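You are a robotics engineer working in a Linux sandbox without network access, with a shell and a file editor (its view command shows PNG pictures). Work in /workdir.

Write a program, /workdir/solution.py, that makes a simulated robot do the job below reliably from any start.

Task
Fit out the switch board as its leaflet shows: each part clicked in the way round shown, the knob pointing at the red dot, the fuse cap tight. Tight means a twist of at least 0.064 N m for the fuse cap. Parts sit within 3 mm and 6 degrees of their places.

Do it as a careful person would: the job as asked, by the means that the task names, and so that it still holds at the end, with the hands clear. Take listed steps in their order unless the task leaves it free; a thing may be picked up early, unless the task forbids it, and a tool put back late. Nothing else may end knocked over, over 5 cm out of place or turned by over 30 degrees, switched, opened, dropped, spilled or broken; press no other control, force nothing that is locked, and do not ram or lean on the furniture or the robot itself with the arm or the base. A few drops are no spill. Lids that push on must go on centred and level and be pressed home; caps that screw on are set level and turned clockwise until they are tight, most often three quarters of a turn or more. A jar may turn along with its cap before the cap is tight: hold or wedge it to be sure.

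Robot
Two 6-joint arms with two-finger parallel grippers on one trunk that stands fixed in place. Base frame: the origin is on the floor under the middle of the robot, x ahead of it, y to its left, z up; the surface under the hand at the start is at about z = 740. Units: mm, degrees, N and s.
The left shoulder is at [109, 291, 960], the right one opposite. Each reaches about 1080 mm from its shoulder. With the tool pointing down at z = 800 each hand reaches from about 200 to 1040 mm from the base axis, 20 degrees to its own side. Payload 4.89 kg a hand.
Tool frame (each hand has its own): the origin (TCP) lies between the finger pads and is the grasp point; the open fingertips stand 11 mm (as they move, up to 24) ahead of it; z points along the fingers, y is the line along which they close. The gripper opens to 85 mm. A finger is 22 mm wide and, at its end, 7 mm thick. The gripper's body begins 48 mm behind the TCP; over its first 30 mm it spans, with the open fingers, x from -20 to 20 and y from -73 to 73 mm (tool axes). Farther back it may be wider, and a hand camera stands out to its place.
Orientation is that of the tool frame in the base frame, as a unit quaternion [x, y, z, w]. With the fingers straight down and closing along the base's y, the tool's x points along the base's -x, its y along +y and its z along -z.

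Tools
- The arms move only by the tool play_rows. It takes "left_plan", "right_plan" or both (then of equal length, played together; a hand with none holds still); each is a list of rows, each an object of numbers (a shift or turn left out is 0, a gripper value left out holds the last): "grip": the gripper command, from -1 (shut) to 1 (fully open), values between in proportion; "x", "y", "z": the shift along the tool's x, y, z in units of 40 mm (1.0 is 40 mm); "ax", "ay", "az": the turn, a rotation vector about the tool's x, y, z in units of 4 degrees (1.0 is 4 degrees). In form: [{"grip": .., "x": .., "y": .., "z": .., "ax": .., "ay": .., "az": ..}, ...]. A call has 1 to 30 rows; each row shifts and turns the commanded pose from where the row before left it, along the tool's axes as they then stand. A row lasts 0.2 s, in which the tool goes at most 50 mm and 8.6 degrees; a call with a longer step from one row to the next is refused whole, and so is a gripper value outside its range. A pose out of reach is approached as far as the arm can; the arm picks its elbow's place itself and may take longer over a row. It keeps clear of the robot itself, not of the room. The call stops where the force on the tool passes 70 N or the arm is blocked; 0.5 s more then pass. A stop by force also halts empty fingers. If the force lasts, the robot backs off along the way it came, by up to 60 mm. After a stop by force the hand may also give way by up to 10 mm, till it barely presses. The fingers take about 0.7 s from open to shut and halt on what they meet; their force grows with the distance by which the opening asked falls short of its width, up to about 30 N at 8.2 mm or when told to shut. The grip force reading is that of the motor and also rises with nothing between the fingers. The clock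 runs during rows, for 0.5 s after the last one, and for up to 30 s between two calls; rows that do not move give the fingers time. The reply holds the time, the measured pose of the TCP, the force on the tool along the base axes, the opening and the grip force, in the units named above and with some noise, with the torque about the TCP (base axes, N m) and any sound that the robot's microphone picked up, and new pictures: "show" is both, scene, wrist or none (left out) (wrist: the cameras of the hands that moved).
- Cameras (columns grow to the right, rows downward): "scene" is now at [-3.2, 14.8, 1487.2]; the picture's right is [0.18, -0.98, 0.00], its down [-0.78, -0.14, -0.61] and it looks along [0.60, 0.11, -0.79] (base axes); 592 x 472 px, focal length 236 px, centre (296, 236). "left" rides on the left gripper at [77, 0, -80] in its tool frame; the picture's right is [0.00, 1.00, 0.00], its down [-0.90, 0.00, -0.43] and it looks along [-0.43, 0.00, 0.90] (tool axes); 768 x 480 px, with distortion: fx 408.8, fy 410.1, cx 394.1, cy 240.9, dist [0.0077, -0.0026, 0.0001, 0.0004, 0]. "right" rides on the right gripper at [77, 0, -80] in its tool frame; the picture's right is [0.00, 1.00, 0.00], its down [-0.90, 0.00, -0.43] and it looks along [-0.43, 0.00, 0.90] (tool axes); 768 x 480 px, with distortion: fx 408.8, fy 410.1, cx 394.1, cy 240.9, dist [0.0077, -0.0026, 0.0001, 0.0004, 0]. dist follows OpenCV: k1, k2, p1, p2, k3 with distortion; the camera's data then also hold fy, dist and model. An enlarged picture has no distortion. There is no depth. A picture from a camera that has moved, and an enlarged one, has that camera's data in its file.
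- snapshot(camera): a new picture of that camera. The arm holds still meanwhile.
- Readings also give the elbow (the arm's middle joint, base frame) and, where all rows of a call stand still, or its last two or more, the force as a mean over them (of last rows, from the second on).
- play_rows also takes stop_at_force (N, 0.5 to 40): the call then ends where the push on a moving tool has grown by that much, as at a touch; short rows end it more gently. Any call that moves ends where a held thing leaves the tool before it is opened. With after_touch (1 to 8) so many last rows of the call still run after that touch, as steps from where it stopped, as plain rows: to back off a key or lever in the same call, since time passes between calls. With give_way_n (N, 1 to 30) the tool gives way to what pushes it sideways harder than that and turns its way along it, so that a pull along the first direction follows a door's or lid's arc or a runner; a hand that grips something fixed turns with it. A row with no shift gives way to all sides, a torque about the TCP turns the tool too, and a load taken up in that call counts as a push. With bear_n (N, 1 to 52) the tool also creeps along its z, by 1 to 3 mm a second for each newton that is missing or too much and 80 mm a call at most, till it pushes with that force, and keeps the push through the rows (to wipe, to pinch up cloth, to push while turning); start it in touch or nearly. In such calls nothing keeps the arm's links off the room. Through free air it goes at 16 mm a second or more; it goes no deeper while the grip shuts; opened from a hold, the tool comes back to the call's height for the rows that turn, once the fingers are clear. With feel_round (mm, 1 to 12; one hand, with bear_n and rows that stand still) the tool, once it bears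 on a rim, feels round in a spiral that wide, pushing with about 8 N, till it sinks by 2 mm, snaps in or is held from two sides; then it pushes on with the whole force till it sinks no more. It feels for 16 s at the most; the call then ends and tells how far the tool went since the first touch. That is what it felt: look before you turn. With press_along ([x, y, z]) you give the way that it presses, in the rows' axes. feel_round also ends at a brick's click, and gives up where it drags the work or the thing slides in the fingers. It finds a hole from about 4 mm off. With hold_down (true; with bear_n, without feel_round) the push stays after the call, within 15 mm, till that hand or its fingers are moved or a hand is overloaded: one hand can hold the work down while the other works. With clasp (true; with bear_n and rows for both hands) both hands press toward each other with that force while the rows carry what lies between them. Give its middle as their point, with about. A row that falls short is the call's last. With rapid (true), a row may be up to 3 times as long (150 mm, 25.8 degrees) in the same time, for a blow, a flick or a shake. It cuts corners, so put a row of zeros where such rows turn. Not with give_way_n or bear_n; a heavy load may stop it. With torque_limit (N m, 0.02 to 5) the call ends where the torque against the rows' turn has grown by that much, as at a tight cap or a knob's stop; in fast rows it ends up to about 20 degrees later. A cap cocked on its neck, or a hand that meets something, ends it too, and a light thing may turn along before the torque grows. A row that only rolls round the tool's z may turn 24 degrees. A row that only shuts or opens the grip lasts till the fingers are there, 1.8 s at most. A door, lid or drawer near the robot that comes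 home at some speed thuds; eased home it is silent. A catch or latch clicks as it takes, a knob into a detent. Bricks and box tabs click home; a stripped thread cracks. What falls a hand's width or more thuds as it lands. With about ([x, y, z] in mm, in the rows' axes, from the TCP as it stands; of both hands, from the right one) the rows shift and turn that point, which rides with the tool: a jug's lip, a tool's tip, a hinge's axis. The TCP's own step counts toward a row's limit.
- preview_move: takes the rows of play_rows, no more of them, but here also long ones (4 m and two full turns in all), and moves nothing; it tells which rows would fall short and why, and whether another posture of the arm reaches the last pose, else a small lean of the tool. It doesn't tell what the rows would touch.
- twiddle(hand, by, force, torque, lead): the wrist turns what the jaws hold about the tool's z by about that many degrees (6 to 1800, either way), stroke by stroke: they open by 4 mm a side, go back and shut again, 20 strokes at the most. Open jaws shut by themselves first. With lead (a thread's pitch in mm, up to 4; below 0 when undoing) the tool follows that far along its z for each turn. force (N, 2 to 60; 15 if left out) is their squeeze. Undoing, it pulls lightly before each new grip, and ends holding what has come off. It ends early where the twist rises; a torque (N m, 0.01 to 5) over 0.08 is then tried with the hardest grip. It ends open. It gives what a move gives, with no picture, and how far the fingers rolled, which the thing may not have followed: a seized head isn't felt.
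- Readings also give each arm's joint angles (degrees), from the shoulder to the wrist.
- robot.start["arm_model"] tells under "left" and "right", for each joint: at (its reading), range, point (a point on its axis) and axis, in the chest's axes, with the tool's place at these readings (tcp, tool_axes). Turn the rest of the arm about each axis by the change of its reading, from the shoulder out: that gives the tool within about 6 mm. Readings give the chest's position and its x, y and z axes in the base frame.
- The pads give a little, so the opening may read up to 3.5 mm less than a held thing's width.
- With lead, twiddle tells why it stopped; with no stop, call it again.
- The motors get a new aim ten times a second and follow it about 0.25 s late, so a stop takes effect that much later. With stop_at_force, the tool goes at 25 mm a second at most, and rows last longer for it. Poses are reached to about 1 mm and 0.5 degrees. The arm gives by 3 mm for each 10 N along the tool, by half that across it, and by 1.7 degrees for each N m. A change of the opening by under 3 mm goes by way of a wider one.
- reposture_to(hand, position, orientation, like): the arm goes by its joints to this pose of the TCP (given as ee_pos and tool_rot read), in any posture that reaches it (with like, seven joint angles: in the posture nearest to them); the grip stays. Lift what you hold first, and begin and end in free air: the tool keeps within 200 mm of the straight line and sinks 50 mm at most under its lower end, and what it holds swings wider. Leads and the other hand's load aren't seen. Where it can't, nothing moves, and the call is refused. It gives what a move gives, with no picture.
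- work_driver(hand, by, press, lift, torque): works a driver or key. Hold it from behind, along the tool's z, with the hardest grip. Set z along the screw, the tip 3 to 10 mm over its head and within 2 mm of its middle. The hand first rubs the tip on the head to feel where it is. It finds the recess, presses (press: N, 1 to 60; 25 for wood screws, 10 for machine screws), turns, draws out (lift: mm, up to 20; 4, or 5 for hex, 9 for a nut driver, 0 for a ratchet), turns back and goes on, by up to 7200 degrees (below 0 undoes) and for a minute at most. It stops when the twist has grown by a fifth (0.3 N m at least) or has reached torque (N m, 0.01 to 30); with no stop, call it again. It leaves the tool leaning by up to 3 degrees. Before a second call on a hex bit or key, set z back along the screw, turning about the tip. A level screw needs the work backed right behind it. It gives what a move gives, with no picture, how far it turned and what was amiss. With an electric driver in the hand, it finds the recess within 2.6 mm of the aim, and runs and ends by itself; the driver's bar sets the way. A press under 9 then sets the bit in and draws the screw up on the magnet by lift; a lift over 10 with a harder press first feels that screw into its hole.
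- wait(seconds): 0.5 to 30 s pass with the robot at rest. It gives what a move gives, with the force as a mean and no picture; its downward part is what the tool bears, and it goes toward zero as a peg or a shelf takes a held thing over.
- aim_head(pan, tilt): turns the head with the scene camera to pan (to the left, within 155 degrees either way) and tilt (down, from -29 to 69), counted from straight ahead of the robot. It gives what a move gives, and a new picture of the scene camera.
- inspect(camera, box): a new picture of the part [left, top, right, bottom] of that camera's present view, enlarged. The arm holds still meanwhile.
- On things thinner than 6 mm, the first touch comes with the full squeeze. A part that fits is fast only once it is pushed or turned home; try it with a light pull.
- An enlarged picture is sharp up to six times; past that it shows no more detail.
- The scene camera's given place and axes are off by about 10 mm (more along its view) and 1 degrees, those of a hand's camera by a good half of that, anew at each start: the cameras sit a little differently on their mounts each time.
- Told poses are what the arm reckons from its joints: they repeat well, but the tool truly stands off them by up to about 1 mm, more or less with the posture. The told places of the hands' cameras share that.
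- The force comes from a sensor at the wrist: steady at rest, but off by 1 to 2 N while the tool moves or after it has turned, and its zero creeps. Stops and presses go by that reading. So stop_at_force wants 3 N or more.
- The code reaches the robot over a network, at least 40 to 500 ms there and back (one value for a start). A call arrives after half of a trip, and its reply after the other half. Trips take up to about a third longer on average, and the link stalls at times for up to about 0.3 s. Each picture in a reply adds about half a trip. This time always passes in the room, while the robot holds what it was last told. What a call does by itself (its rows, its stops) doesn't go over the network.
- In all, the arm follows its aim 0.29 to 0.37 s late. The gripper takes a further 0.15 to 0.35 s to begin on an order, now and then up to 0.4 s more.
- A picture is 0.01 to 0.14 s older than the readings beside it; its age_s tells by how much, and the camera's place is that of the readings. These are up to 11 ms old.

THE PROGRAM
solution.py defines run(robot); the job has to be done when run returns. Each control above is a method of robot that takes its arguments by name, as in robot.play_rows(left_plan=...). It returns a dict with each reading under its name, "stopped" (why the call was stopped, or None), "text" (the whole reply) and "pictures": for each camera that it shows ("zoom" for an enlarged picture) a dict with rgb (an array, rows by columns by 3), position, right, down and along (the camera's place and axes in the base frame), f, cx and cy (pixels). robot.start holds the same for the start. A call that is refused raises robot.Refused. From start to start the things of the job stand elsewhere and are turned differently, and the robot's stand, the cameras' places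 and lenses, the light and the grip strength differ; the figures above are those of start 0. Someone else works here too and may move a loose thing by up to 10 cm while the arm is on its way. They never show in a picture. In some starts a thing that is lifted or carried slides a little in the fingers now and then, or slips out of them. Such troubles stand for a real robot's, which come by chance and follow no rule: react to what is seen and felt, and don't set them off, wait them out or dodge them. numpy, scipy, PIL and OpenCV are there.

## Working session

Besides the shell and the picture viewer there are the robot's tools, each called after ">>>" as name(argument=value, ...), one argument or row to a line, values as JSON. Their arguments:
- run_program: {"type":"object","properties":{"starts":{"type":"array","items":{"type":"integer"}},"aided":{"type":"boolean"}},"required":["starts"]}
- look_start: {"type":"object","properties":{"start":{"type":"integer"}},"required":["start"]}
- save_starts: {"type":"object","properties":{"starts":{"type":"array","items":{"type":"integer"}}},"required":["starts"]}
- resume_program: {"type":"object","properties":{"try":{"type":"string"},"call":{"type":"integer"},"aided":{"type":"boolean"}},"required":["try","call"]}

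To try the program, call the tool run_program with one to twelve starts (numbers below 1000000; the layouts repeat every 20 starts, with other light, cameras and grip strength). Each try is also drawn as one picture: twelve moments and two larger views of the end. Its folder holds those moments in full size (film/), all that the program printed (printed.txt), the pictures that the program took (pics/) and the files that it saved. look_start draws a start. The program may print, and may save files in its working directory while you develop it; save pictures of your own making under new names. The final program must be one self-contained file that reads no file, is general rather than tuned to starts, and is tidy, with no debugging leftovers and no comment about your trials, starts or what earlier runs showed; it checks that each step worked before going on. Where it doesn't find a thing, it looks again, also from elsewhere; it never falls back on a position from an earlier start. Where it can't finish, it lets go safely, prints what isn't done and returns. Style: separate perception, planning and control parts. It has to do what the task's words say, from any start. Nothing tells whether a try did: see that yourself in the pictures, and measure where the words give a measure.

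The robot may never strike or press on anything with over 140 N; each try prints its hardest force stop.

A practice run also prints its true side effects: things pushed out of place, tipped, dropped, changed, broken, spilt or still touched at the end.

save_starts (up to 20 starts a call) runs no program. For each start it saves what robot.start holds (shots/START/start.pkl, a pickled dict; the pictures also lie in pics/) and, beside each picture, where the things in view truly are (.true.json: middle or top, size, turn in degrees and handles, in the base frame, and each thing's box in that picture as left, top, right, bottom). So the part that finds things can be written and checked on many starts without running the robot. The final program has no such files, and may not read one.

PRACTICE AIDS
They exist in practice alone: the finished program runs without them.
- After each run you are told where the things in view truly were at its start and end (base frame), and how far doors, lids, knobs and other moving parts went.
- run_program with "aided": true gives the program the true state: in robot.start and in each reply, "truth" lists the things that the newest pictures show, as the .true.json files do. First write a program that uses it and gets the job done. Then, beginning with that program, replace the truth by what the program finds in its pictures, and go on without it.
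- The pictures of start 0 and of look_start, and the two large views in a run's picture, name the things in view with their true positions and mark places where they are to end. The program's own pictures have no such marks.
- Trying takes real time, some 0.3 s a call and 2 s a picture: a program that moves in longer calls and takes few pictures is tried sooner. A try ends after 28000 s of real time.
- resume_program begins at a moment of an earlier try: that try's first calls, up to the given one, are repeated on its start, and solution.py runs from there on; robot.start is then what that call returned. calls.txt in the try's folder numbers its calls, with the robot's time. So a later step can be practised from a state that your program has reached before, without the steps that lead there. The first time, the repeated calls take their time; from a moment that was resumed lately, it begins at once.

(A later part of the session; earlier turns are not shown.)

View /workdir/dev/m.png

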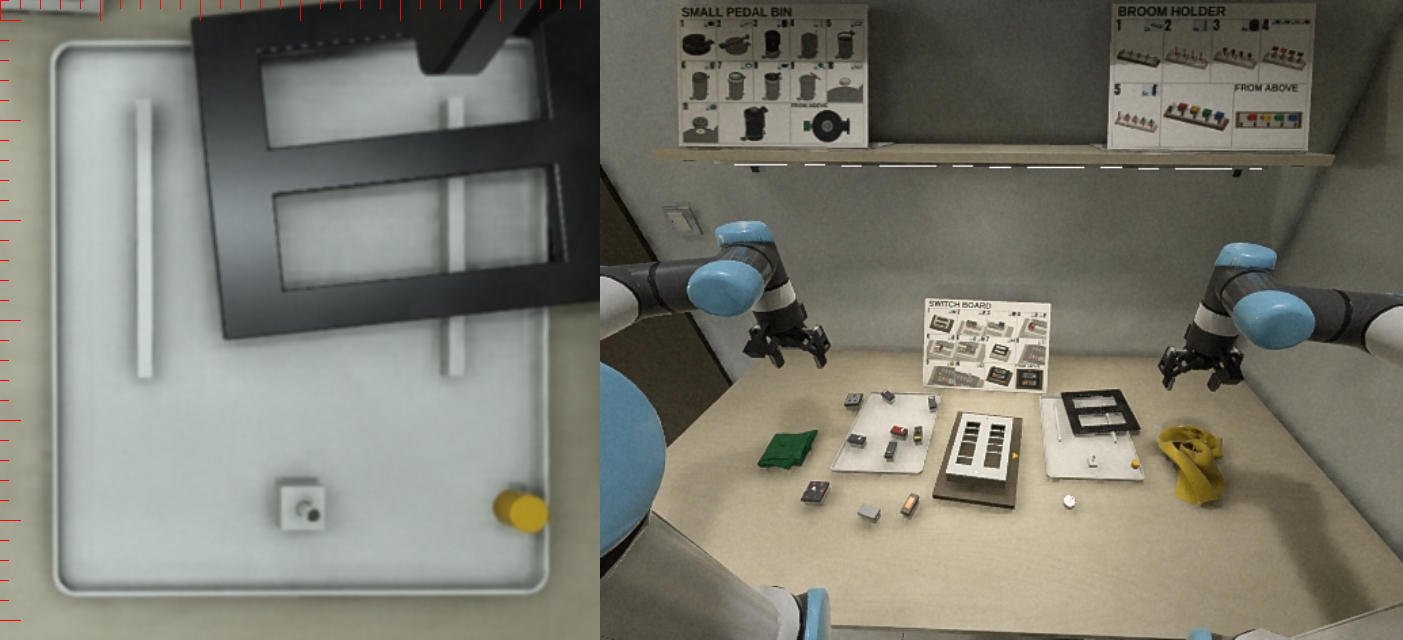

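```bash
cd /workdir && ls -la . dev dev/src && cat dev/src/10_geometry.py
```

```text
.:
total 36
drwxr-xr-x  7 agent agent 4096 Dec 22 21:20 .
drwxr-xr-x 22 root  root  4096 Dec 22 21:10 ..
drwxr-xr-x  3 agent agent 4096 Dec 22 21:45 dev
drwxr-xr-x  2 agent agent 4096 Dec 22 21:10 pics
drwxr-xr-x 26 agent agent 4096 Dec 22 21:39 runs
drwxr-xr-x 22 agent agent 4096 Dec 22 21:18 shots
-rw-r--r--  1 agent agent 4345 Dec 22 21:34 solution.py
drwxr-xr-x  3 agent agent 4096 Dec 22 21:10 start0

dev:
total 11036
drwxr-xr-x 3 agent agent    4096 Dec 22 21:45 .
drwxr-xr-x 7 agent agent    4096 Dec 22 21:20 ..
-rw-r--r-- 1 agent agent    1665 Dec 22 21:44 common.py
-rw-r--r-- 1 agent agent    4666 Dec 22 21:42 dims.py
-rw-r--r-- 1 agent agent    2336 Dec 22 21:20 lib0.py
-rw-r--r-- 1 agent agent 1067812 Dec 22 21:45 m.png
-rw-r--r-- 1 agent agent 1230837 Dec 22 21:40 m2.png
-rw-r--r-- 1 agent agent     596 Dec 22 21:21 mos.py
-rw-r--r-- 1 agent agent 4379892 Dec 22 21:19 scenes0.png
-rw-r--r-- 1 agent agent 4519617 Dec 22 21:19 scenes1.png
drwxr-xr-x 2 agent agent    4096 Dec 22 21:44 src
-rw-r--r-- 1 agent agent    1010 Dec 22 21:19 sum.py
-rw-r--r-- 1 agent agent   24760 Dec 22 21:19 sum.txt
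-rw-r--r-- 1 agent agent     475 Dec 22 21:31 t1.py
-rw-r--r-- 1 agent agent    2027 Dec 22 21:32 t2.py
-rw-r--r-- 1 agent agent    2043 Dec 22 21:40 t3.py
-rw-r--r-- 1 agent agent     870 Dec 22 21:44 t4.py
-rw-r--r-- 1 agent agent    1198 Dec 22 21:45 t5.py
-rw-r--r-- 1 agent agent    1874 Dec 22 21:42 vis0.py

dev/src:
total 52
drwxr-xr-x 2 agent agent  4096 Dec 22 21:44 .
drwxr-xr-x 3 agent agent  4096 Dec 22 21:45 ..
-rw-r--r-- 1 agent agent  8521 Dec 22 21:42 10_geometry.py
-rw-r--r-- 1 agent agent  7919 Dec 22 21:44 20_catalogue.py
-rw-r--r-- 1 agent agent 21701 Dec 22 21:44 30_perception.py
"""Fits out the switch board in the order of its leaflet.

The file has five parts: geometry and the catalogue of shapes, perception,
planning, control, and the job that ties them together.  Lengths are in mm,
angles in degrees, and poses are 4 x 4 matrices in the base frame.
"""
import itertools
from dataclasses import dataclass

import cv2
import numpy as np
from scipy import ndimage
from scipy.optimize import least_squares
from scipy.spatial.transform import Rotation

# =============================================================================
# Geometry
# =============================================================================

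UP = np.array([0.0, 0.0, 1.0])


def frame(position=(0, 0, 0), yaw=0.0, pitch=0.0, roll=0.0):
    """The pose turned by roll about x, then pitch about y, then yaw about z."""
    pose = np.eye(4)
    pose[:3, :3] = Rotation.from_euler("xyz", [roll, pitch, yaw], degrees=True).as_matrix()
    pose[:3, 3] = position
    return pose


def shift(x=0.0, y=0.0, z=0.0):
    pose = np.eye(4)
    pose[:3, 3] = x, y, z
    return pose


def motion(step, pivot=(0, 0, 0)):
    """A shift (step[:3]) and a turn (rotation vector step[3:]) about a pivot."""
    pose = np.eye(4)
    pose[:3, :3] = cv2.Rodrigues(np.radians(np.asarray(step[3:], float)))[0]
    pose[:3, 3] = np.add(step[:3], pivot) - pose[:3, :3] @ pivot
    return pose


def inverse(pose):
    return np.linalg.inv(pose)


def carry(pose, points):
    return np.asarray(points, float) @ pose[:3, :3].T + pose[:3, 3]


def unit(vectors):
    return vectors / np.maximum(np.linalg.norm(vectors, axis=-1, keepdims=True), 1e-9)


def wrap(angle):
    return (angle + 180.0) % 360.0 - 180.0


def bearing(vector):
    return np.degrees(np.arctan2(vector[1], vector[0]))


def angle_between(a, b):
    return np.degrees(np.arccos(np.clip(unit(a) @ unit(b), -1, 1)))


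def turn_of(pose):
    return Rotation.from_matrix(pose[:3, :3]).as_rotvec(degrees=True)


def apart(a, b):
    """The distance and the angle between two poses."""
    return np.linalg.norm(a[:3, 3] - b[:3, 3]), np.linalg.norm(turn_of(inverse(a) @ b))


def rectangle(width, length, z, x=0.0, y=0.0):
    corners = np.array([[1, -1, 0], [1, 1, 0], [-1, 1, 0], [-1, -1, 0]])
    return corners * [width / 2, length / 2, 0] + [x, y, z]


def circle(diameter, z, x=0.0, y=0.0):
    angles = np.linspace(0, 2 * np.pi, 32 if diameter > 10 else 16, endpoint=False)
    return np.c_[np.cos(angles), np.sin(angles), 0 * angles] * diameter / 2 + [x, y, z]


def normal_of(polygon):
    return unit(np.cross(polygon, np.roll(polygon, -1, 0)).sum(0))


def along_edge(a, b, spacing):
    count = max(1, int(round(np.linalg.norm(b - a) / spacing)))
    return a + ((np.arange(count) + 0.5) / count)[:, None] * (b - a)


class Solid:
    """A convex body of one colour, lofted through rings from bottom to top."""

    def __init__(self, colour, *rings):
        self.colour = colour
        self.corners = np.vstack(rings)
        n = len(rings[0])
        self.faces = [list(range(n))[::-1], list(range(len(self.corners) - n, len(self.corners)))]
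        for low in range(0, len(self.corners) - n, n):
            self.faces += [[low + i, low + (i + 1) % n, low + n + (i + 1) % n, low + n + i]
                           for i in range(n)]
        self.normals = np.array([normal_of(self.corners[face]) for face in self.faces])
        self.offsets = (self.corners @ self.normals.T).max(0)

    def distance(self, points):
        """How far points are outside, at the least; negative inside."""
        return (points @ self.normals.T - self.offsets).max(-1)

    def hides(self, points, eye):
        """Which points the solid hides from an eye."""
        outside = points @ self.normals.T - self.offsets + 0.03
        rate = (eye - points) @ self.normals.T
        crossing = -outside / np.where(np.abs(rate) < 1e-9, 1e-9, rate)
        enters = np.where(rate < 0, crossing, 0).max(1)
        leaves = np.where(rate >= 0, crossing, 1).min(1)
        return enters < leaves

    def edges(self):
        """Each edge's ends and the normals of the two faces that meet there."""
        owner = {(a, b): normal for face, normal in zip(self.faces, self.normals)
                 for a, b in zip(face, face[1:] + face[:1])}
        return [(self.corners[a], self.corners[b], normal, owner[b, a])
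                for (a, b), normal in owner.items() if a < b]


def block(colour, width, length, low, high, x=0.0, y=0.0):
    return Solid(colour, rectangle(width, length, low, x, y), rectangle(width, length, high, x, y))


class Shape:
    """Solids with flat marks (colour, polygon), sampled along edges and over faces."""

    def __init__(self, solids, marks=(), spacing=2.0):
        self.solids, self.marks = solids, marks
        self.corners = np.vstack([solid.corners for solid in solids])
        self.middle = (self.corners.min(0) + self.corners.max(0)) / 2
        self.radius = np.linalg.norm(self.corners - self.middle, axis=1).max()
        self._sample_edges(spacing)
        self._sample_faces(1.5 * spacing)

    def _sample_edges(self, spacing):
        rows = []

        def add(a, b, left, right, twins=()):
            points = along_edge(a, b, spacing)
            length = np.linalg.norm(b - a) / len(points)
            for twin, side in itertools.product(twins, (0.3, -0.3)):
                points = points[twin.distance(points + side * (left - right)) > 0]
            rows.extend(np.r_[point, unit(b - a), left, right, length] for point in points)

        for solid in self.solids:
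            twins = [s for s in self.solids if s is not solid and s.colour == solid.colour]
            for edge in solid.edges():
                add(*edge, twins)
        for _, polygon in self.marks:
            normal = normal_of(polygon)
            for a, b in zip(polygon, np.roll(polygon, -1, 0)):
                add(a, b, normal, -normal)
        rows = np.array(rows)
        self.points, self.tangents, self.left, self.right = np.split(rows[:, :12], 4, axis=1)
        self.lengths = rows[:, 12]

    def _sample_faces(self, spacing):
        def depth(points, polygon):
            inward = unit(np.cross(normal_of(polygon), np.roll(polygon, -1, 0) - polygon))
            return (points @ inward.T - (polygon * inward).sum(1)).min(1)

        def spots(polygon, step, margin):
            centre, across = polygon.mean(0), unit(polygon[1] - polygon[0])
            reach = np.linalg.norm(polygon - centre, axis=1).max() // step
            u, v = np.mgrid[-reach:reach + 1, -reach:reach + 1].reshape(2, -1, 1) * step
            points = centre + u * across + v * np.cross(normal_of(polygon), across)
            return points[depth(points, polygon) > margin]

        rows = []
        for solid in self.solids:
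            for face, normal in zip(solid.faces, solid.normals):
                points = spots(solid.corners[face], spacing, 0.55)
                for _, polygon in self.marks:
                    if normal_of(polygon) @ normal > 0.99:
                        points = points[depth(points, polygon) < -0.8]
                rows.extend(np.r_[point, normal, solid.colour] for point in points)
        for index, (colour, polygon) in enumerate(self.marks):
            small = np.ptp(polygon, axis=0).max() < 18
            points = spots(polygon, 0.9 if small else spacing, 0.55)
            for _, later in self.marks[index + 1:]:
                if normal_of(later) @ normal_of(polygon) > 0.99:
                    points = points[depth(points, later) < -0.8]
            rows.extend(np.r_[point, normal_of(polygon), colour] for point in points)
        self.spots, self.spot_normals, self.spot_colours = np.split(np.array(rows), 3, axis=1)

    def distance(self, points):
        return np.min([solid.distance(points) for solid in self.solids], axis=0)

    def hides(self, points, eye):
        return np.any([solid.hides(points, eye) for solid in self.solids], axis=0)

    def outline(self, eye):
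        """Indices of the edge samples on silhouettes and marks that an eye sees."""
        sight = eye - self.points
        index = np.flatnonzero(((sight * self.left).sum(1) > 0) != ((sight * self.right).sum(1) > 0))
        return index[~self.hides(self.points[index], eye)]

    def surface(self, eye):
        """Indices of the face samples that an eye sees well."""
        index = np.flatnonzero((unit(eye - self.spots) * self.spot_normals).sum(1) > 0.25)
        return index[~self.hides(self.spots[index], eye)]
```

```bash
cd /workdir && cat dev/src/20_catalogue.py
```

```text
# =============================================================================
# Catalogue: what the things look like, and where the leaflet puts them
# =============================================================================

BLACK, DARK, SLATE, GREY = (35, 35, 35), (75, 75, 77), (128, 128, 130), (168, 169, 172)
PALE, WHITE, METAL, BROWN = (205, 205, 200), (235, 235, 232), (190, 190, 190), (85, 72, 55)
RED, ORANGE, YELLOW, BRASS = (185, 48, 42), (235, 135, 38), (225, 185, 45), (190, 145, 40)

MODULE_HEIGHT, MODULE_SUNK = 32.0, 22.0     # a module sinks into its slot up to its head
PANEL_HEIGHT, SLOT_PITCH, ROW = 57.0, 22.5, 35.0
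PLATE_HEIGHT, PLATE_BAR = 9.0, 23.0
TRAY_FLOOR = 4.0
FUSE_STAND = shift(0, -95, TRAY_FLOOR)      # in the frame of its tray


def bevelled(colour, width, length, low, high, bevel, tilt=np.eye(4)):
    """A block with a bevel round its top, which may slope."""
    brim = carry(shift(z=high) @ tilt, rectangle(width, length, -bevel))
    top = carry(shift(z=high) @ tilt, rectangle(width - 2 * bevel, length - 2 * bevel, 0))
    return Solid(colour, brim * [1, 1, 0] + [0, 0, low], brim, top)


def drum(colour, diameter, low, high, bevel=0.0):
    rings = [circle(diameter, low), circle(diameter, high - bevel)]
    return Solid(colour, *rings, *([circle(diameter - 2 * bevel, high)] if bevel else []))


def module(units, solids=(), marks=(), colour=DARK, bevel=1.0):
    width = units * SLOT_PITCH
    body = Solid(PALE, rectangle(width - 7, 36, 0), rectangle(width - 3, 40, 2),
                 rectangle(width - 3, 40, MODULE_SUNK))
    head = bevelled(colour, width - 0.5, 45, MODULE_SUNK, MODULE_HEIGHT, bevel)
    screws = [(BRASS, carry(frame((0, side * 20.1, 11), roll=-side * 90), circle(6, 0)))
              for side in (1, -1)]
    return Shape([body, head, *solids], [*screws, *marks])


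def rocker_module(colour):
    tilt = frame(roll=-4.5)
    bar = carry(shift(z=34.75) @ tilt, rectangle(8, 3, 0, y=-11.75))
    return module(1, [bevelled(colour, 17, 36, 31.9, 34.65, 0.8, tilt)], [(WHITE, bar)])


def regulator_module():
    dots = [(RED, 90, 5.6), (WHITE, 30, 1.6), (WHITE, -30, 2.0), (WHITE, -90, 2.5),
            (WHITE, -150, 3.0), (WHITE, 150, 3.4)]
    return module(2, [drum(PALE, 6.2, 32, 41, 1)],
                  [(colour, carry(frame(yaw=angle), circle(size, 32.1, x=18)))
                   for colour, angle, size in dots])


def socket_module():
    holes = [(7.8, 0, 11), (4.6, 9.4, -1), (4.6, -9.4, -1), (5.6, 9.4, -10), (5.6, -9.4, -10)]
    return module(2, marks=[(SLATE, rectangle(38.7, 39, 32.1))]
                  + [(BLACK, circle(size, 32.15, x, y)) for size, x, y in holes])


def plate_shape():
    rim = 80 - 2 * ROW + PLATE_BAR / 2
    return Shape([block(BLACK, 200, PLATE_BAR, 0, PLATE_HEIGHT)]
                 + [block(BLACK, 200, rim, 0, PLATE_HEIGHT, y=s * (80 - rim / 2)) for s in (1, -1)]
                 + [block(BLACK, 32, 160, 0, PLATE_HEIGHT, x=s * 84) for s in (1, -1)], spacing=4)


def tray_shape(width, height, fittings=()):
    walls = [block(WHITE, width, 4, 0, height, y=s * 138) for s in (1, -1)]
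    walls += [block(WHITE, 4, 280, 0, height, x=s * (width / 2 - 2)) for s in (1, -1)]
    return Shape([block(WHITE, width, 280, 0, TRAY_FLOOR), *walls, *fittings], spacing=6)


def leaflet_shape():
    """A sheet of four by three pictures that leans back on a stand."""
    sheet = frame((0, -96.5, 1), roll=62)
    board = Solid(WHITE, *(carry(sheet, rectangle(420, 297, z, y=148.5)) for z in (-2, 0)))
    stand = Solid(GREY, rectangle(330, 180, 0, y=6), rectangle(330, 2, 200, y=16))
    cells = [(WHITE, carry(sheet, rectangle(100.5, 83, 0.1, x, y)))
             for x in (-152, -50.7, 50.7, 152) for y in (49, 133, 217)]
    return Shape([board, stand], cells, spacing=20)


@dataclass(eq=False)
class Kind:
    """A sort of thing.  Its frame has the origin under its middle and z up."""
    name: str
    shape: Shape
    turns: tuple = (0,)     # the turns about z that leave it the same


ROUND = tuple(range(0, 360, 15))
SWITCH = Kind("light switch", rocker_module(DARK))
POWER = Kind("power switch", rocker_module(RED))
HOLDER = Kind("fuse holder", module(1, [drum(BRASS, 12.1, 32, 38)], bevel=0.4, marks=[
    (YELLOW, rectangle(15.8, 4.2, 32.1, y=-16.5)), (BROWN, circle(9.4, 38.05))]))
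LAMP = Kind("indicator lamp", module(1, [bevelled(ORANGE, 14, 26, 31.9, 34, 1)]), (0, 180))
BLANK = Kind("blank module", module(1, colour=GREY), (0, 180))
REGULATOR = Kind("fan regulator", regulator_module())
SOCKET = Kind("socket module", socket_module())
PLATE = Kind("face plate", plate_shape(), (0, 180))
FUSE = Kind("fuse", Shape([drum(METAL, 6.3, 0, 6), drum(WHITE, 6.1, 6, 26),
                           drum(METAL, 6.3, 26, 32)], spacing=1), ROUND)
CAP = Kind("fuse cap", Shape([drum(YELLOW, 19, 0, 18, 1)], [(BROWN, circle(13, -0.05)[::-1])]), ROUND)
KNOB = Kind("regulator knob", Shape([drum(METAL, 26.7, 0, 15, 1)], [
    (METAL, circle(24.7, 15.05)), (RED, rectangle(2.2, 10.2, 15.2, y=7)),
    (BLACK, circle(8, -0.05)[::-1])]))
MODULE_TRAY = Kind("module tray", tray_shape(240, 14), (0, 180))
PLATE_TRAY = Kind("plate tray", tray_shape(250, 18, [
    block(WHITE, 8, 140, 0, 16, -80, 40), block(WHITE, 8, 140, 0, 16, 80, 40),
    block(WHITE, 22, 22, 0, 17, 0, -95)]))
LEAFLET = Kind("leaflet", leaflet_shape())
NARROW, WIDE = (SWITCH, POWER, HOLDER, LAMP, BLANK), (REGULATOR, SOCKET)
MODULES = NARROW + WIDE

# The leaflet's steps 2 to 6 as (kind, column, row), with the panel's arrow along +y.
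SLOTS = [(SWITCH, -2.5, 1), (SWITCH, -1.5, 1), (SWITCH, -0.5, 1), (SWITCH, 0.5, 1),
         (REGULATOR, 2, 1), (LAMP, -1.5, -1), (HOLDER, -2.5, -1), (POWER, -0.5, -1),
         (BLANK, 2.5, -1), (SOCKET, 1, -1)]


def slot_pose(column, row):
    """Where a module sits, in the frame of the panel."""
    return shift(column * SLOT_PITCH, row * ROW, PANEL_HEIGHT - MODULE_SUNK)


def panel_shape():
    slots = [(BLACK, rectangle(SLOT_PITCH * (1 + (kind in WIDE)) - 2.3, 40.7, PANEL_HEIGHT + 0.05,
                               column * SLOT_PITCH, row * ROW)) for kind, column, row in SLOTS]
    arrow = (YELLOW, np.array([[-9, 82, 18.1], [9, 82, 18.1], [0, 96, 18.1]]))
    return Shape([block(BROWN, 260, 200, 0, 18), block(PALE, 186, 146, 18, PANEL_HEIGHT)],
                 [*slots, arrow], spacing=4)


PANEL = Kind("mounting panel", panel_shape())


def resting(shape, pitch=0.0, roll=0.0):
    """The pose of a shape that lies, so turned, on the floor z = 0 over the origin."""
    pose = frame(pitch=pitch, roll=roll) @ shift(*-shape.middle)
    return shift(z=-carry(pose, shape.corners)[:, 2].min()) @ pose


@dataclass(eq=False)
class Thing:
    kind: Kind
    pose: np.ndarray
    score: float = 1.0

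    @property
    def middle(self):
        return carry(self.pose, self.kind.shape.middle)

    @property
    def tilt(self):
        return angle_between(self.pose[:3, 2], UP)

    def distance(self, points):
        return self.kind.shape.distance(carry(inverse(self.pose), points))

    def hides(self, points, eye):
        back = inverse(self.pose)
        return self.kind.shape.hides(carry(back, points), carry(back, eye))


def fingertip_reach(opening):
    """How far the fingertips stand ahead of the TCP."""
    return np.interp(opening, [0, 6, 20, 30, 45, 60, 70, 85],
                     [23.8, 24.1, 24.1, 23.6, 21.9, 18.9, 16.3, 11.0])


def finger_solids(opening):
    """Pads, fingers and links in the tool frame."""
    tip, solids = fingertip_reach(opening), []
    for side in (1, -1):
        for width, inner, outer, front, back in ((22.6, -0.3, 7.6, -0.3, 38), (16, 0, 15, 3, 40),
                                                 (30, 0, 22, 30, 50), (39, 0, 48, 42, 75)):
            solids.append(block(BLACK, width, outer - inner, tip - back, tip - front,
                                y=side * (opening + inner + outer) / 2))
    return solids
```

```bash
cd /workdir && cat dev/src/30_perception.py
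```

```text
# =============================================================================
# Perception
# =============================================================================


class Camera:
    """What is learnt of a hand camera: its error on the mount and its colour cast."""

    def __init__(self):
        self.mount = np.eye(4)
        self.balance = np.ones(3)


class View:
    """An undistorted picture of a hand camera."""

    def __init__(self, picture, camera, tool, opening):
        self.camera, self.tool, self.fingers = camera, tool, finger_solids(opening)
        self.told = shift(*picture["position"])
        axes = np.array([picture["right"], picture["down"], picture["along"]]).T
        self.told[:3, :3] = Rotation.from_matrix(axes).as_matrix()
        self.focal = picture["f"]
        self.centre = np.array([picture["cx"], picture["cy"]]) - 0.5
        self.image = cv2.GaussianBlur(np.asarray(picture["rgb"], np.float32), (0, 0), 0.7)
        self.size = np.array(self.image.shape[1::-1])
        grain = np.median(np.linalg.norm(self.image[::4, 2:] - self.image[::4, :-2], axis=2)) / 2
        self.faint = max(2.0, 2.5 * grain)      # the slope of an edge that is just made out
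        self.covers = []                        # things that may hide others
        self._edgels = None

    @property
    def pose(self):
        return self.told @ self.camera.mount

    @property
    def eye(self):
        return self.pose[:3, 3]

    def project(self, points):
        pose = self.pose
        local = (points - pose[:3, 3]) @ pose[:3, :3]
        return self.centre + self.focal * local[..., :2] / np.maximum(local[..., 2:], 1.0)

    def on_level(self, pixels, height):
        """The points at a given height that lie behind some pixels."""
        rays = np.c_[(pixels - self.centre) / self.focal, np.ones(len(pixels))] @ self.pose[:3, :3].T
        return self.eye + rays * (height - self.eye[2]) / np.minimum(rays[:, 2:], -1e-3)

    def scale(self, point):
        """Pixels to the mm at a point."""
        return self.focal / np.linalg.norm(point - self.eye)

    def sees(self, points, but=None):
        """Which points are in the picture and not hidden, other than by the shape `but`."""
        pixels = self.project(points)
        seen = ((pixels > 3) & (pixels < self.size - 4)).all(1)
        index, back = np.flatnonzero(seen), inverse(self.tool)
        local, eye = carry(back, points[index]), carry(back, self.eye)
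        hidden = [solid.hides(local, eye) for solid in self.fingers]
        hidden += [thing.hides(points[index], self.eye) for thing in self.covers
                   if thing.kind.shape is not but]
        seen[index] = ~np.any(hidden, axis=0)
        return seen

    def colours(self, points):
        return sample(self.image, self.project(points)) * self.camera.balance

    @property
    def edgels(self):
        """The picture's edge pixels: places, tangents and strengths from 0 to 1."""
        if self._edgels is None:
            dx, dy = (cv2.Sobel(self.image, cv2.CV_32F, *order) for order in ((1, 0), (0, 1)))
            v, u = np.nonzero(cv2.Canny(np.int16(4 * dx), np.int16(4 * dy), 14 * self.faint,
                                        28 * self.faint, L2gradient=True))
            dx, dy = dx[v, u] / 8, dy[v, u] / 8
            angle = 0.5 * np.arctan2(2 * (dx * dy).sum(1), (dx * dx - dy * dy).sum(1))
            slope = np.sqrt((dx * dx + dy * dy).sum(1))
            self._edgels = (np.c_[u, v].astype(float), np.c_[-np.sin(angle), np.cos(angle)],
                            slope / (slope + self.faint))
        return self._edgels


def sample(image, pixels):
    """The image's values at pixels of any array shape."""
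    flat = np.float32(pixels).reshape(-1, 2)
    padded = np.zeros((len(flat) // 512 + 1, 512, 2), np.float32)
    padded.reshape(-1, 2)[:len(flat)] = flat
    values = cv2.remap(image, padded, None, cv2.INTER_LINEAR).reshape(-1, image.shape[2])
    return values[:len(flat)].reshape(*pixels.shape[:-1], image.shape[2])


def doubled(tangents):
    """Directions with their angles doubled, so that opposite ones are equal."""
    x, y = np.moveaxis(unit(tangents), -1, 0)
    return np.stack([x * x - y * y, 2 * x * y], axis=-1)


def splat(cells, tangents, weights, size):
    """A two-channel image of oriented strokes."""
    index = np.round(cells).astype(int)
    inside = ((index >= 0) & (index < size)).all(1)
    flat = index[inside, 1] * size[0] + index[inside, 0]
    values = (doubled(tangents) * weights[:, None])[inside]
    channels = [np.bincount(flat, values[:, c], size[0] * size[1]) for c in (0, 1)]
    return np.float32(np.stack(channels, -1)).reshape(size[1], size[0], 2)


def ridges(strokes, width):
    """Strokes blurred to ridges whose crests are 1 at the most."""
    field = cv2.GaussianBlur(strokes, (0, 0), width) * np.float32(width * np.sqrt(2 * np.pi))
    return field / np.maximum(cv2.magnitude(field[..., 0], field[..., 1]), 1)[..., None]


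def visible_outline(shape, pose, view):
    """Points, tangents and lengths of the edges that a view should show of a shape."""
    index = shape.outline(carry(inverse(pose), view.eye))
    index = index[view.sees(carry(pose, shape.points[index]), but=shape)]
    return carry(pose, shape.points[index]), shape.tangents[index] @ pose[:3, :3].T, shape.lengths[index]


def match_edges(view, points, tangents, reach):
    """The picture's edges within `reach` mm of the points: pixels, normals and strengths."""
    pixels = view.project(points)
    along = unit(view.project(points + 0.1 * tangents) - pixels)
    normals = along[:, ::-1] * [-1, 1]
    half = max(1.5, reach * view.scale(points.mean(0)))
    offsets = np.arange(-np.ceil(half) - 1, np.ceil(half) + 1.1, 0.5)
    lines = pixels[:, None] + offsets[:, None] * normals[:, None]
    profile = sum(sample(view.image, lines + side * along[:, None]) for side in (-1.2, 0, 1.2)) / 3
    slope = np.linalg.norm(profile[:, 2:] - profile[:, :-2], axis=2)
    before, here, after = slope[:, :-2], slope[:, 1:-1], slope[:, 2:]
    strength = np.where((here >= before) & (here > after), here ** 2 / (here ** 2 + view.faint ** 2), 0)
    merit = strength * here ** 0.3 * np.exp(-0.8 * (offsets[2:-2] / half) ** 2)
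    best = (np.arange(len(points)), merit.argmax(1))
    bend = np.minimum(before - 2 * here + after, -1e-6)
    found = offsets[2:-2][best[1]] + 0.25 * np.clip(((before - after) / bend)[best], -1, 1)
    return pixels + found[:, None] * normals, normals, strength[best]


def fit(shape, pose, views, freedom, reaches, axes=None):
    """Draws a shape's pose onto the edges in the views.

    `freedom` tells how far it may be off along and about the three axes of
    `axes`, by default those of the base through the shape's middle.
    """
    axes = shift(*carry(pose, shape.middle)) if axes is None else axes
    local, step = inverse(axes) @ pose, np.zeros(6)
    stiffness = np.diag(1 / np.square(freedom))
    for reach in reaches:
        rows, gaps, weights, blurs = [], [], [], []
        for view in views:
            points, tangents, lengths = visible_outline(shape, pose, view)
            if len(points) < 8:
                continue
            pixels, normals, strengths = match_edges(view, points, tangents, reach)
            across = unit(np.cross(tangents, points - view.eye))
            base = view.project(points)
            gain = ((view.project(points + across) - base) * normals).sum(1)
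            gaps.append(((pixels - base) * normals).sum(1) / np.where(np.abs(gain) < 0.05, 1, gain))
            across = across @ axes[:3, :3]
            levers = carry(inverse(axes), points) - step[:3]
            rows.append(np.c_[across, np.radians(np.cross(levers, across))])
            blur = max(0.12, 0.4 / view.scale(points.mean(0)))
            weights.append(strengths * lengths / 10 / blur ** 2)
            blurs.append(np.full(len(points), max(blur, reach / 4)))
        if not rows:
            break
        rows, gaps, weights, blurs = map(np.concatenate, (rows, gaps, weights, blurs))
        change = np.zeros(6)
        for slack in (3, 1.5, 1, 1):
            weighted = rows.T * weights / (1 + ((gaps - rows @ change) / (slack * blurs)) ** 2)
            change = np.linalg.solve(weighted @ rows + stiffness, weighted @ gaps - stiffness @ step)
        step += change
        pose = axes @ motion(step) @ local
    return pose


def scan(shape, pose, views, steps, tolerance, axes=None):
    """The pose, of those that lie `steps` off the given one, that has most edges under it."""
    axes = shift(*carry(pose, shape.middle)) if axes is None else axes
    moves = np.tile(np.eye(4), (len(steps), 1, 1))
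    moves[:, :3, :3] = Rotation.from_rotvec(steps[:, 3:], degrees=True).as_matrix()
    moves[:, :3, 3] = steps[:, :3]
    moves = axes @ moves @ inverse(axes)
    merit = -1e-6 * np.abs(steps).sum(1)
    for view in views:
        points, tangents, lengths = visible_outline(shape, pose, view)
        if len(points) < 8:
            continue
        every = slice(None, None, len(points) // 100 + 1)
        field = ridges(splat(*view.edgels, view.size), max(1.0, tolerance * view.scale(points.mean(0))))
        for batch in np.array_split(np.arange(len(steps)), len(steps) // 2000 + 1):
            turns = moves[batch, :3, :3].transpose(0, 2, 1)
            moved = points[every] @ turns + moves[batch, None, :3, 3]
            pixels = view.project(moved)
            directions = doubled(view.project(moved + tangents[every] @ turns) - pixels)
            merit[batch] += (sample(field, pixels) * directions).sum(2) @ lengths[every] * every.step
    return moves[merit.argmax()] @ pose


def lattice(**spans):
    """All steps (x, y, z, rx, ry, rz) within the spans, each given as (limit, stride)."""
    ranges = [spans.get(name, (0, 1)) for name in ("x", "y", "z", "rx", "ry", "rz")]
    grids = [np.arange(-(limit // stride), limit // stride + 1) * stride for limit, stride in ranges]
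    return np.stack(np.meshgrid(*grids), -1).reshape(-1, 6).astype(float)


def support(shape, pose, views, slack=0.5):
    """The share of a shape's expected edges that the views bear out."""
    found, expected = 0.0, 10.0
    for view in views:
        points, tangents, lengths = visible_outline(shape, pose, view)
        if len(points) >= 8:
            pixels, _, strengths = match_edges(view, points, tangents, slack)
            gaps = np.linalg.norm(pixels - view.project(points), axis=1)
            width = max(1.0, slack * view.scale(points.mean(0)))
            found += (lengths * strengths / (1 + (gaps / width) ** 4)).sum()
            expected += lengths.sum()
    return found / expected


def tint(colours):
    """Lightness and two chroma values, scaled so that 1 is a clear difference."""
    level = colours.mean(-1)
    return np.stack([np.log(level + 20) / 0.4,
                     (colours[..., 0] - colours[..., 1]) / (level + 40) / 0.25,
                     (colours[..., 1] - colours[..., 2]) / (level + 40) / 0.3], -1)


def discord(shape, pose, views):
    """How badly the views' colours disagree with a shape, from 0 to 1, allowing for glare."""
    costs = []
    for view in views:
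        index = shape.surface(carry(inverse(pose), view.eye))
        index = index[view.sees(carry(pose, shape.spots[index]), but=shape)]
        if len(index) < 8:
            continue
        upward = np.clip(shape.spot_normals[index] @ pose[2, :3], 0, 1)
        colours = shape.spot_colours[index]
        _, group, counts = np.unique(colours @ [1, 2, 4] + 0.5 * (upward > 0.7),
                                     return_inverse=True, return_counts=True)
        weights = np.maximum(counts[group], 6) ** -0.6
        glares = np.array([0, 0.12, 0.25, 0.4])
        lit = colours * (0.62 + 0.38 * upward[:, None])
        expected = lit + (255 - lit) * (glares[:, None] * (upward > 0.7))[..., None]
        gaps = tint(view.colours(carry(pose, shape.spots[index]))) - tint(expected)
        gaps[..., 0] -= np.clip(np.median(gaps[..., 0], axis=1, keepdims=True), -1.3, 0.6)
        squares = (gaps ** 2).sum(-1)
        costs.append(((squares / (1 + squares)) @ weights / weights.sum() + 0.1 * glares).min())
    return np.mean(costs) if costs else 1.0


def judged(kind, pose, views):
    """A thing with its score: near 1 where the views show just that, under 0.3 where not."""
    return Thing(kind, pose, support(kind.shape, pose, views) - discord(kind.shape, pose, views))


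def best_views(views, point, count=3, but=None):
    """The views that show the surroundings of a point best."""
    probes = point + np.array([[0, 0, 0], [15, 0, 0], [-15, 0, 0], [0, 15, 0], [0, -15, 0]])
    merits = [view.sees(probes, but).mean() ** 3 * view.scale(point) * unit(view.eye - point)[2]
              for view in views]
    return [views[i] for i in np.argsort(merits)[::-1][:count] if merits[i] > 0.15 * max(merits)]


class Plan:
    """A part of the table as several views show it from above, level by level."""

    def __init__(self, views, low, high, cell):
        self.views, self.low, self.cell = views, np.array(low[:2], float), cell
        self.size = ((np.array(high[:2]) - self.low) / cell).astype(int) + 1
        self._levels = {}

    def points(self, height, stride=1):
        v, u = np.mgrid[:self.size[1]:stride, :self.size[0]:stride]
        return np.dstack([self.low + np.dstack([u, v]) * self.cell, np.full(u.shape, float(height))])

    def coverage(self, view, height):
        points = self.points(height, 4)
        seen = np.float32(view.sees(points.reshape(-1, 3))).reshape(points.shape[:2])
        return cv2.resize(seen, tuple(self.size))

    def edges(self, height):
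        """The views' mean edges on a level; those that truly lie there coincide."""
        height = 3 * round(height / 3)
        if height not in self._levels:
            total, count = 0.0, 0.0
            for view in self.views:
                pixels, tangents, strengths = view.edgels
                start = view.on_level(pixels, height)[:, :2]
                strokes = (view.on_level(pixels + tangents, height)[:, :2] - start) / self.cell
                field = splat((start - self.low) / self.cell, strokes,
                              strengths * np.linalg.norm(strokes, axis=1), self.size)
                seen = self.coverage(view, height)[..., None]
                total, count = total + ridges(field, 0.8) * seen, count + seen
            self._levels[height] = np.float32(total / np.maximum(count, 1))
        return self._levels[height]

    def places(self, shape, rest, floor, period, least, most):
        """Where the top of a shape, lying as `rest`, may be: (merit, pose), best first."""
        index = shape.outline(carry(inverse(rest), [0, 0, 2000]))
        points, tangents = carry(rest, shape.points[index]), shape.tangents[index] @ rest[:3, :3].T
        top = points[:, 2] > points[:, 2].max() - 7
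        points, tangents, lengths = points[top], tangents[top], shape.lengths[index][top]
        half = int(np.linalg.norm(points[:, :2], axis=1).max() / self.cell) + 1
        edges = np.pad(self.edges(floor + np.median(points[:, 2])), ((half, half), (half, half), (0, 0)))
        merit, yaws = np.zeros(self.size[::-1], np.float32), np.zeros(self.size[::-1])
        for yaw in np.linspace(0, period, int(np.radians(period) * half / 2) + 1, endpoint=False):
            turn = frame(yaw=yaw)
            pattern = splat(carry(turn, points)[:, :2] / self.cell + half, carry(turn, tangents)[:, :2],
                            lengths / lengths.sum(), (2 * half + 1,) * 2)
            response = cv2.matchTemplate(edges, pattern, cv2.TM_CCORR)
            yaws[response > merit] = yaw
            merit = np.maximum(merit, response)
        peaks = np.argwhere((merit == ndimage.maximum_filter(merit, 5)) & (merit > least))
        peaks = sorted(map(tuple, peaks), key=lambda peak: -merit[peak])[:most]
        return [(merit[v, u], frame((*(self.low + np.array([u, v]) * self.cell), floor), yaws[v, u]) @ rest)
                for v, u in peaks]


ON_TABLE = (20, 20, 3, 0.05, 0.05, 20)      # freedoms of a thing that lies flat
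PROPPED = (20, 20, 6, 5, 5, 20)             # and of one that may lie askew


def find_large(kind, plan, floor, freedom=ON_TABLE, tries=4):
    """The likeliest place of the panel, the plate or a tray, or None."""
    shape, found = kind.shape, []
    for _, pose in plan.places(shape, resting(shape), floor, 180, 0.1, tries):
        views = best_views(plan.views, carry(pose, shape.middle), 4, but=shape)
        for turn in (0,) if 180 in kind.turns else (0, 180):
            fitted = fit(shape, pose @ frame(yaw=turn), views, freedom, (9, 6, 4, 2.5, 1.5))
            found.append(Thing(kind, fitted, support(shape, fitted, views, 2) - discord(shape, fitted, views)))
    return max(found, key=lambda thing: thing.score, default=None)


def find_leaflet(views, table):
    """The leaflet, which faces the robot from the back of the table."""
    shape, found = LEAFLET.shape, []
    for x in (870, 1000, 1130):
        pose = frame((x, 0, table), -90)
        found.append(scan(shape, pose, views, lattice(x=(70, 7), y=(280, 7), rz=(8, 2)), 5))
    found = [fit(shape, pose, views, (20, 20, 0.1, 0.05, 0.05, 10), (8, 5, 3)) for pose in found]
    return max((Thing(LEAFLET, pose, support(shape, pose, views, 2)) for pose in found),
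               key=lambda thing: thing.score)


@dataclass
class Family:
    """Small parts of one outline, and the ways they lie as (pitch, roll, period of yaw)."""
    outline: Shape
    kinds: tuple
    turns: tuple
    ways: tuple


FAMILIES = [
    Family(BLANK.shape, NARROW, (0, 180), ((0, 0, 180), (86.4, 0, 360), (0, 83, 360), (180, 0, 180))),
    Family(module(2), WIDE, (0, 90, 180, 270), ((0, 0, 90), (85, 0, 360), (180, 0, 90))),
    Family(CAP.shape, (CAP,), (0,), ((0, 0, 0), (90, 0, 360), (180, 0, 0))),
    Family(Shape(KNOB.shape.solids), (KNOB,), tuple(range(0, 360, 12)),
           ((0, 0, 0), (90, 0, 360), (180, 0, 0))),
    Family(FUSE.shape, (FUSE,), (0,), ((90, 0, 180),)),
]
LIKELY, SURE = 0.33, 0.55       # scores of things


def identify(family, pose, views):
    """Which of a family lies about at a pose, and just how; None if there is no such outline."""
    freedom = ON_TABLE if pose[2, 2] > 0.99 else (20, 20, 3, 1, 1, 20)
    pose = fit(family.outline, pose, views, freedom, (2.5, 1.5, 1))
    if support(family.outline, pose, views) < 0.35:
        return None
    options = [(kind, pose @ frame(yaw=turn)) for kind in family.kinds for turn in family.turns
               if turn == 0 or turn not in kind.turns]
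    kind, pose = min(options, key=lambda option: discord(option[0].shape, option[1], views))
    return judged(kind, fit(kind.shape, pose, views, freedom, (1.5, 0.8, 0.5)), views)


def overlap(a, b):
    return min(a.distance(b.middle), b.distance(a.middle)) < 3 or np.linalg.norm(a.middle - b.middle) < 14


def find_parts(plan, table, kinds, fixtures=()):
    """The small parts of the given kinds and their like that lie on the table or in a tray."""
    places = []
    for family in FAMILIES:
        if set(family.kinds) & set(kinds):
            for pitch, roll, period in family.ways:
                rest = resting(family.outline, pitch, roll)
                places += [(merit + 0.3 * (pitch == roll == 0), family, pose) for merit, pose
                           in plan.places(family.outline, rest, table + TRAY_FLOOR / 2, period, 0.27, 60)]
    found = []
    for _, family, pose in sorted(places, key=lambda place: -place[0]):
        middle = carry(pose, family.outline.middle)
        if (any(thing.distance(middle) < 2 for thing in fixtures)
                or any(thing.score > SURE and thing.distance(middle) < 9 for thing in found)):
            continue
        thing = identify(family, pose, best_views(plan.views, middle + 10 * UP))
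        if thing and thing.score > LIKELY:
            found.append(thing)
    kept = []
    for thing in sorted(found, key=lambda thing: -thing.score):
        if not any(overlap(thing, other) for other in kept):
            kept.append(thing)
    return kept


def calibrate(camera, views, panel):
    """Sets a camera's mount and colour balance from its views of the panel; gives the panel."""
    shape, sightings = PANEL.shape, []
    for view in views:
        pose = scan(shape, panel.pose, [view], lattice(x=(18, 2), y=(18, 2), z=(8, 8), rz=(2, 2)), 2)
        pose = fit(shape, pose, [view], (20, 20, 20, 3, 3, 5), (3, 2, 1, 0.6, 0.6))
        if support(shape, pose, [view]) < 0.6:
            return None
        points = visible_outline(shape, pose, view)[0]
        points = points[carry(inverse(pose), points)[:, 2] > PANEL_HEIGHT - 1][::4]
        sightings.append((view, carry(inverse(pose), points), view.project(points)))

    def gaps(x):
        camera.mount = motion(x[:6])
        pose = panel.pose @ motion(x[6:], (0, 0, PANEL_HEIGHT))
        misses = [(view.project(carry(pose, points)) - pixels).ravel() * 2 / np.sqrt(len(points))
                  for view, points, pixels in sightings]
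        return np.concatenate([*misses, x[:3] / 8, x[3:6] / 1.5, np.degrees(pose[:2, 2]) / 0.3])

    x = least_squares(gaps, np.zeros(12)).x
    if np.linalg.norm(gaps(x)) > 6:
        camera.mount = np.eye(4)
        return None
    pose = panel.pose @ motion(x[6:], (0, 0, PANEL_HEIGHT))
    middle_bar = carry(pose, [(along, 0, PANEL_HEIGHT) for along in range(-60, 61, 10)])
    grey = np.median([sample(view.image, view.project(middle_bar)) for view in views], axis=(0, 1))
    camera.balance = grey.mean() / grey
    return Thing(PANEL, pose)
```

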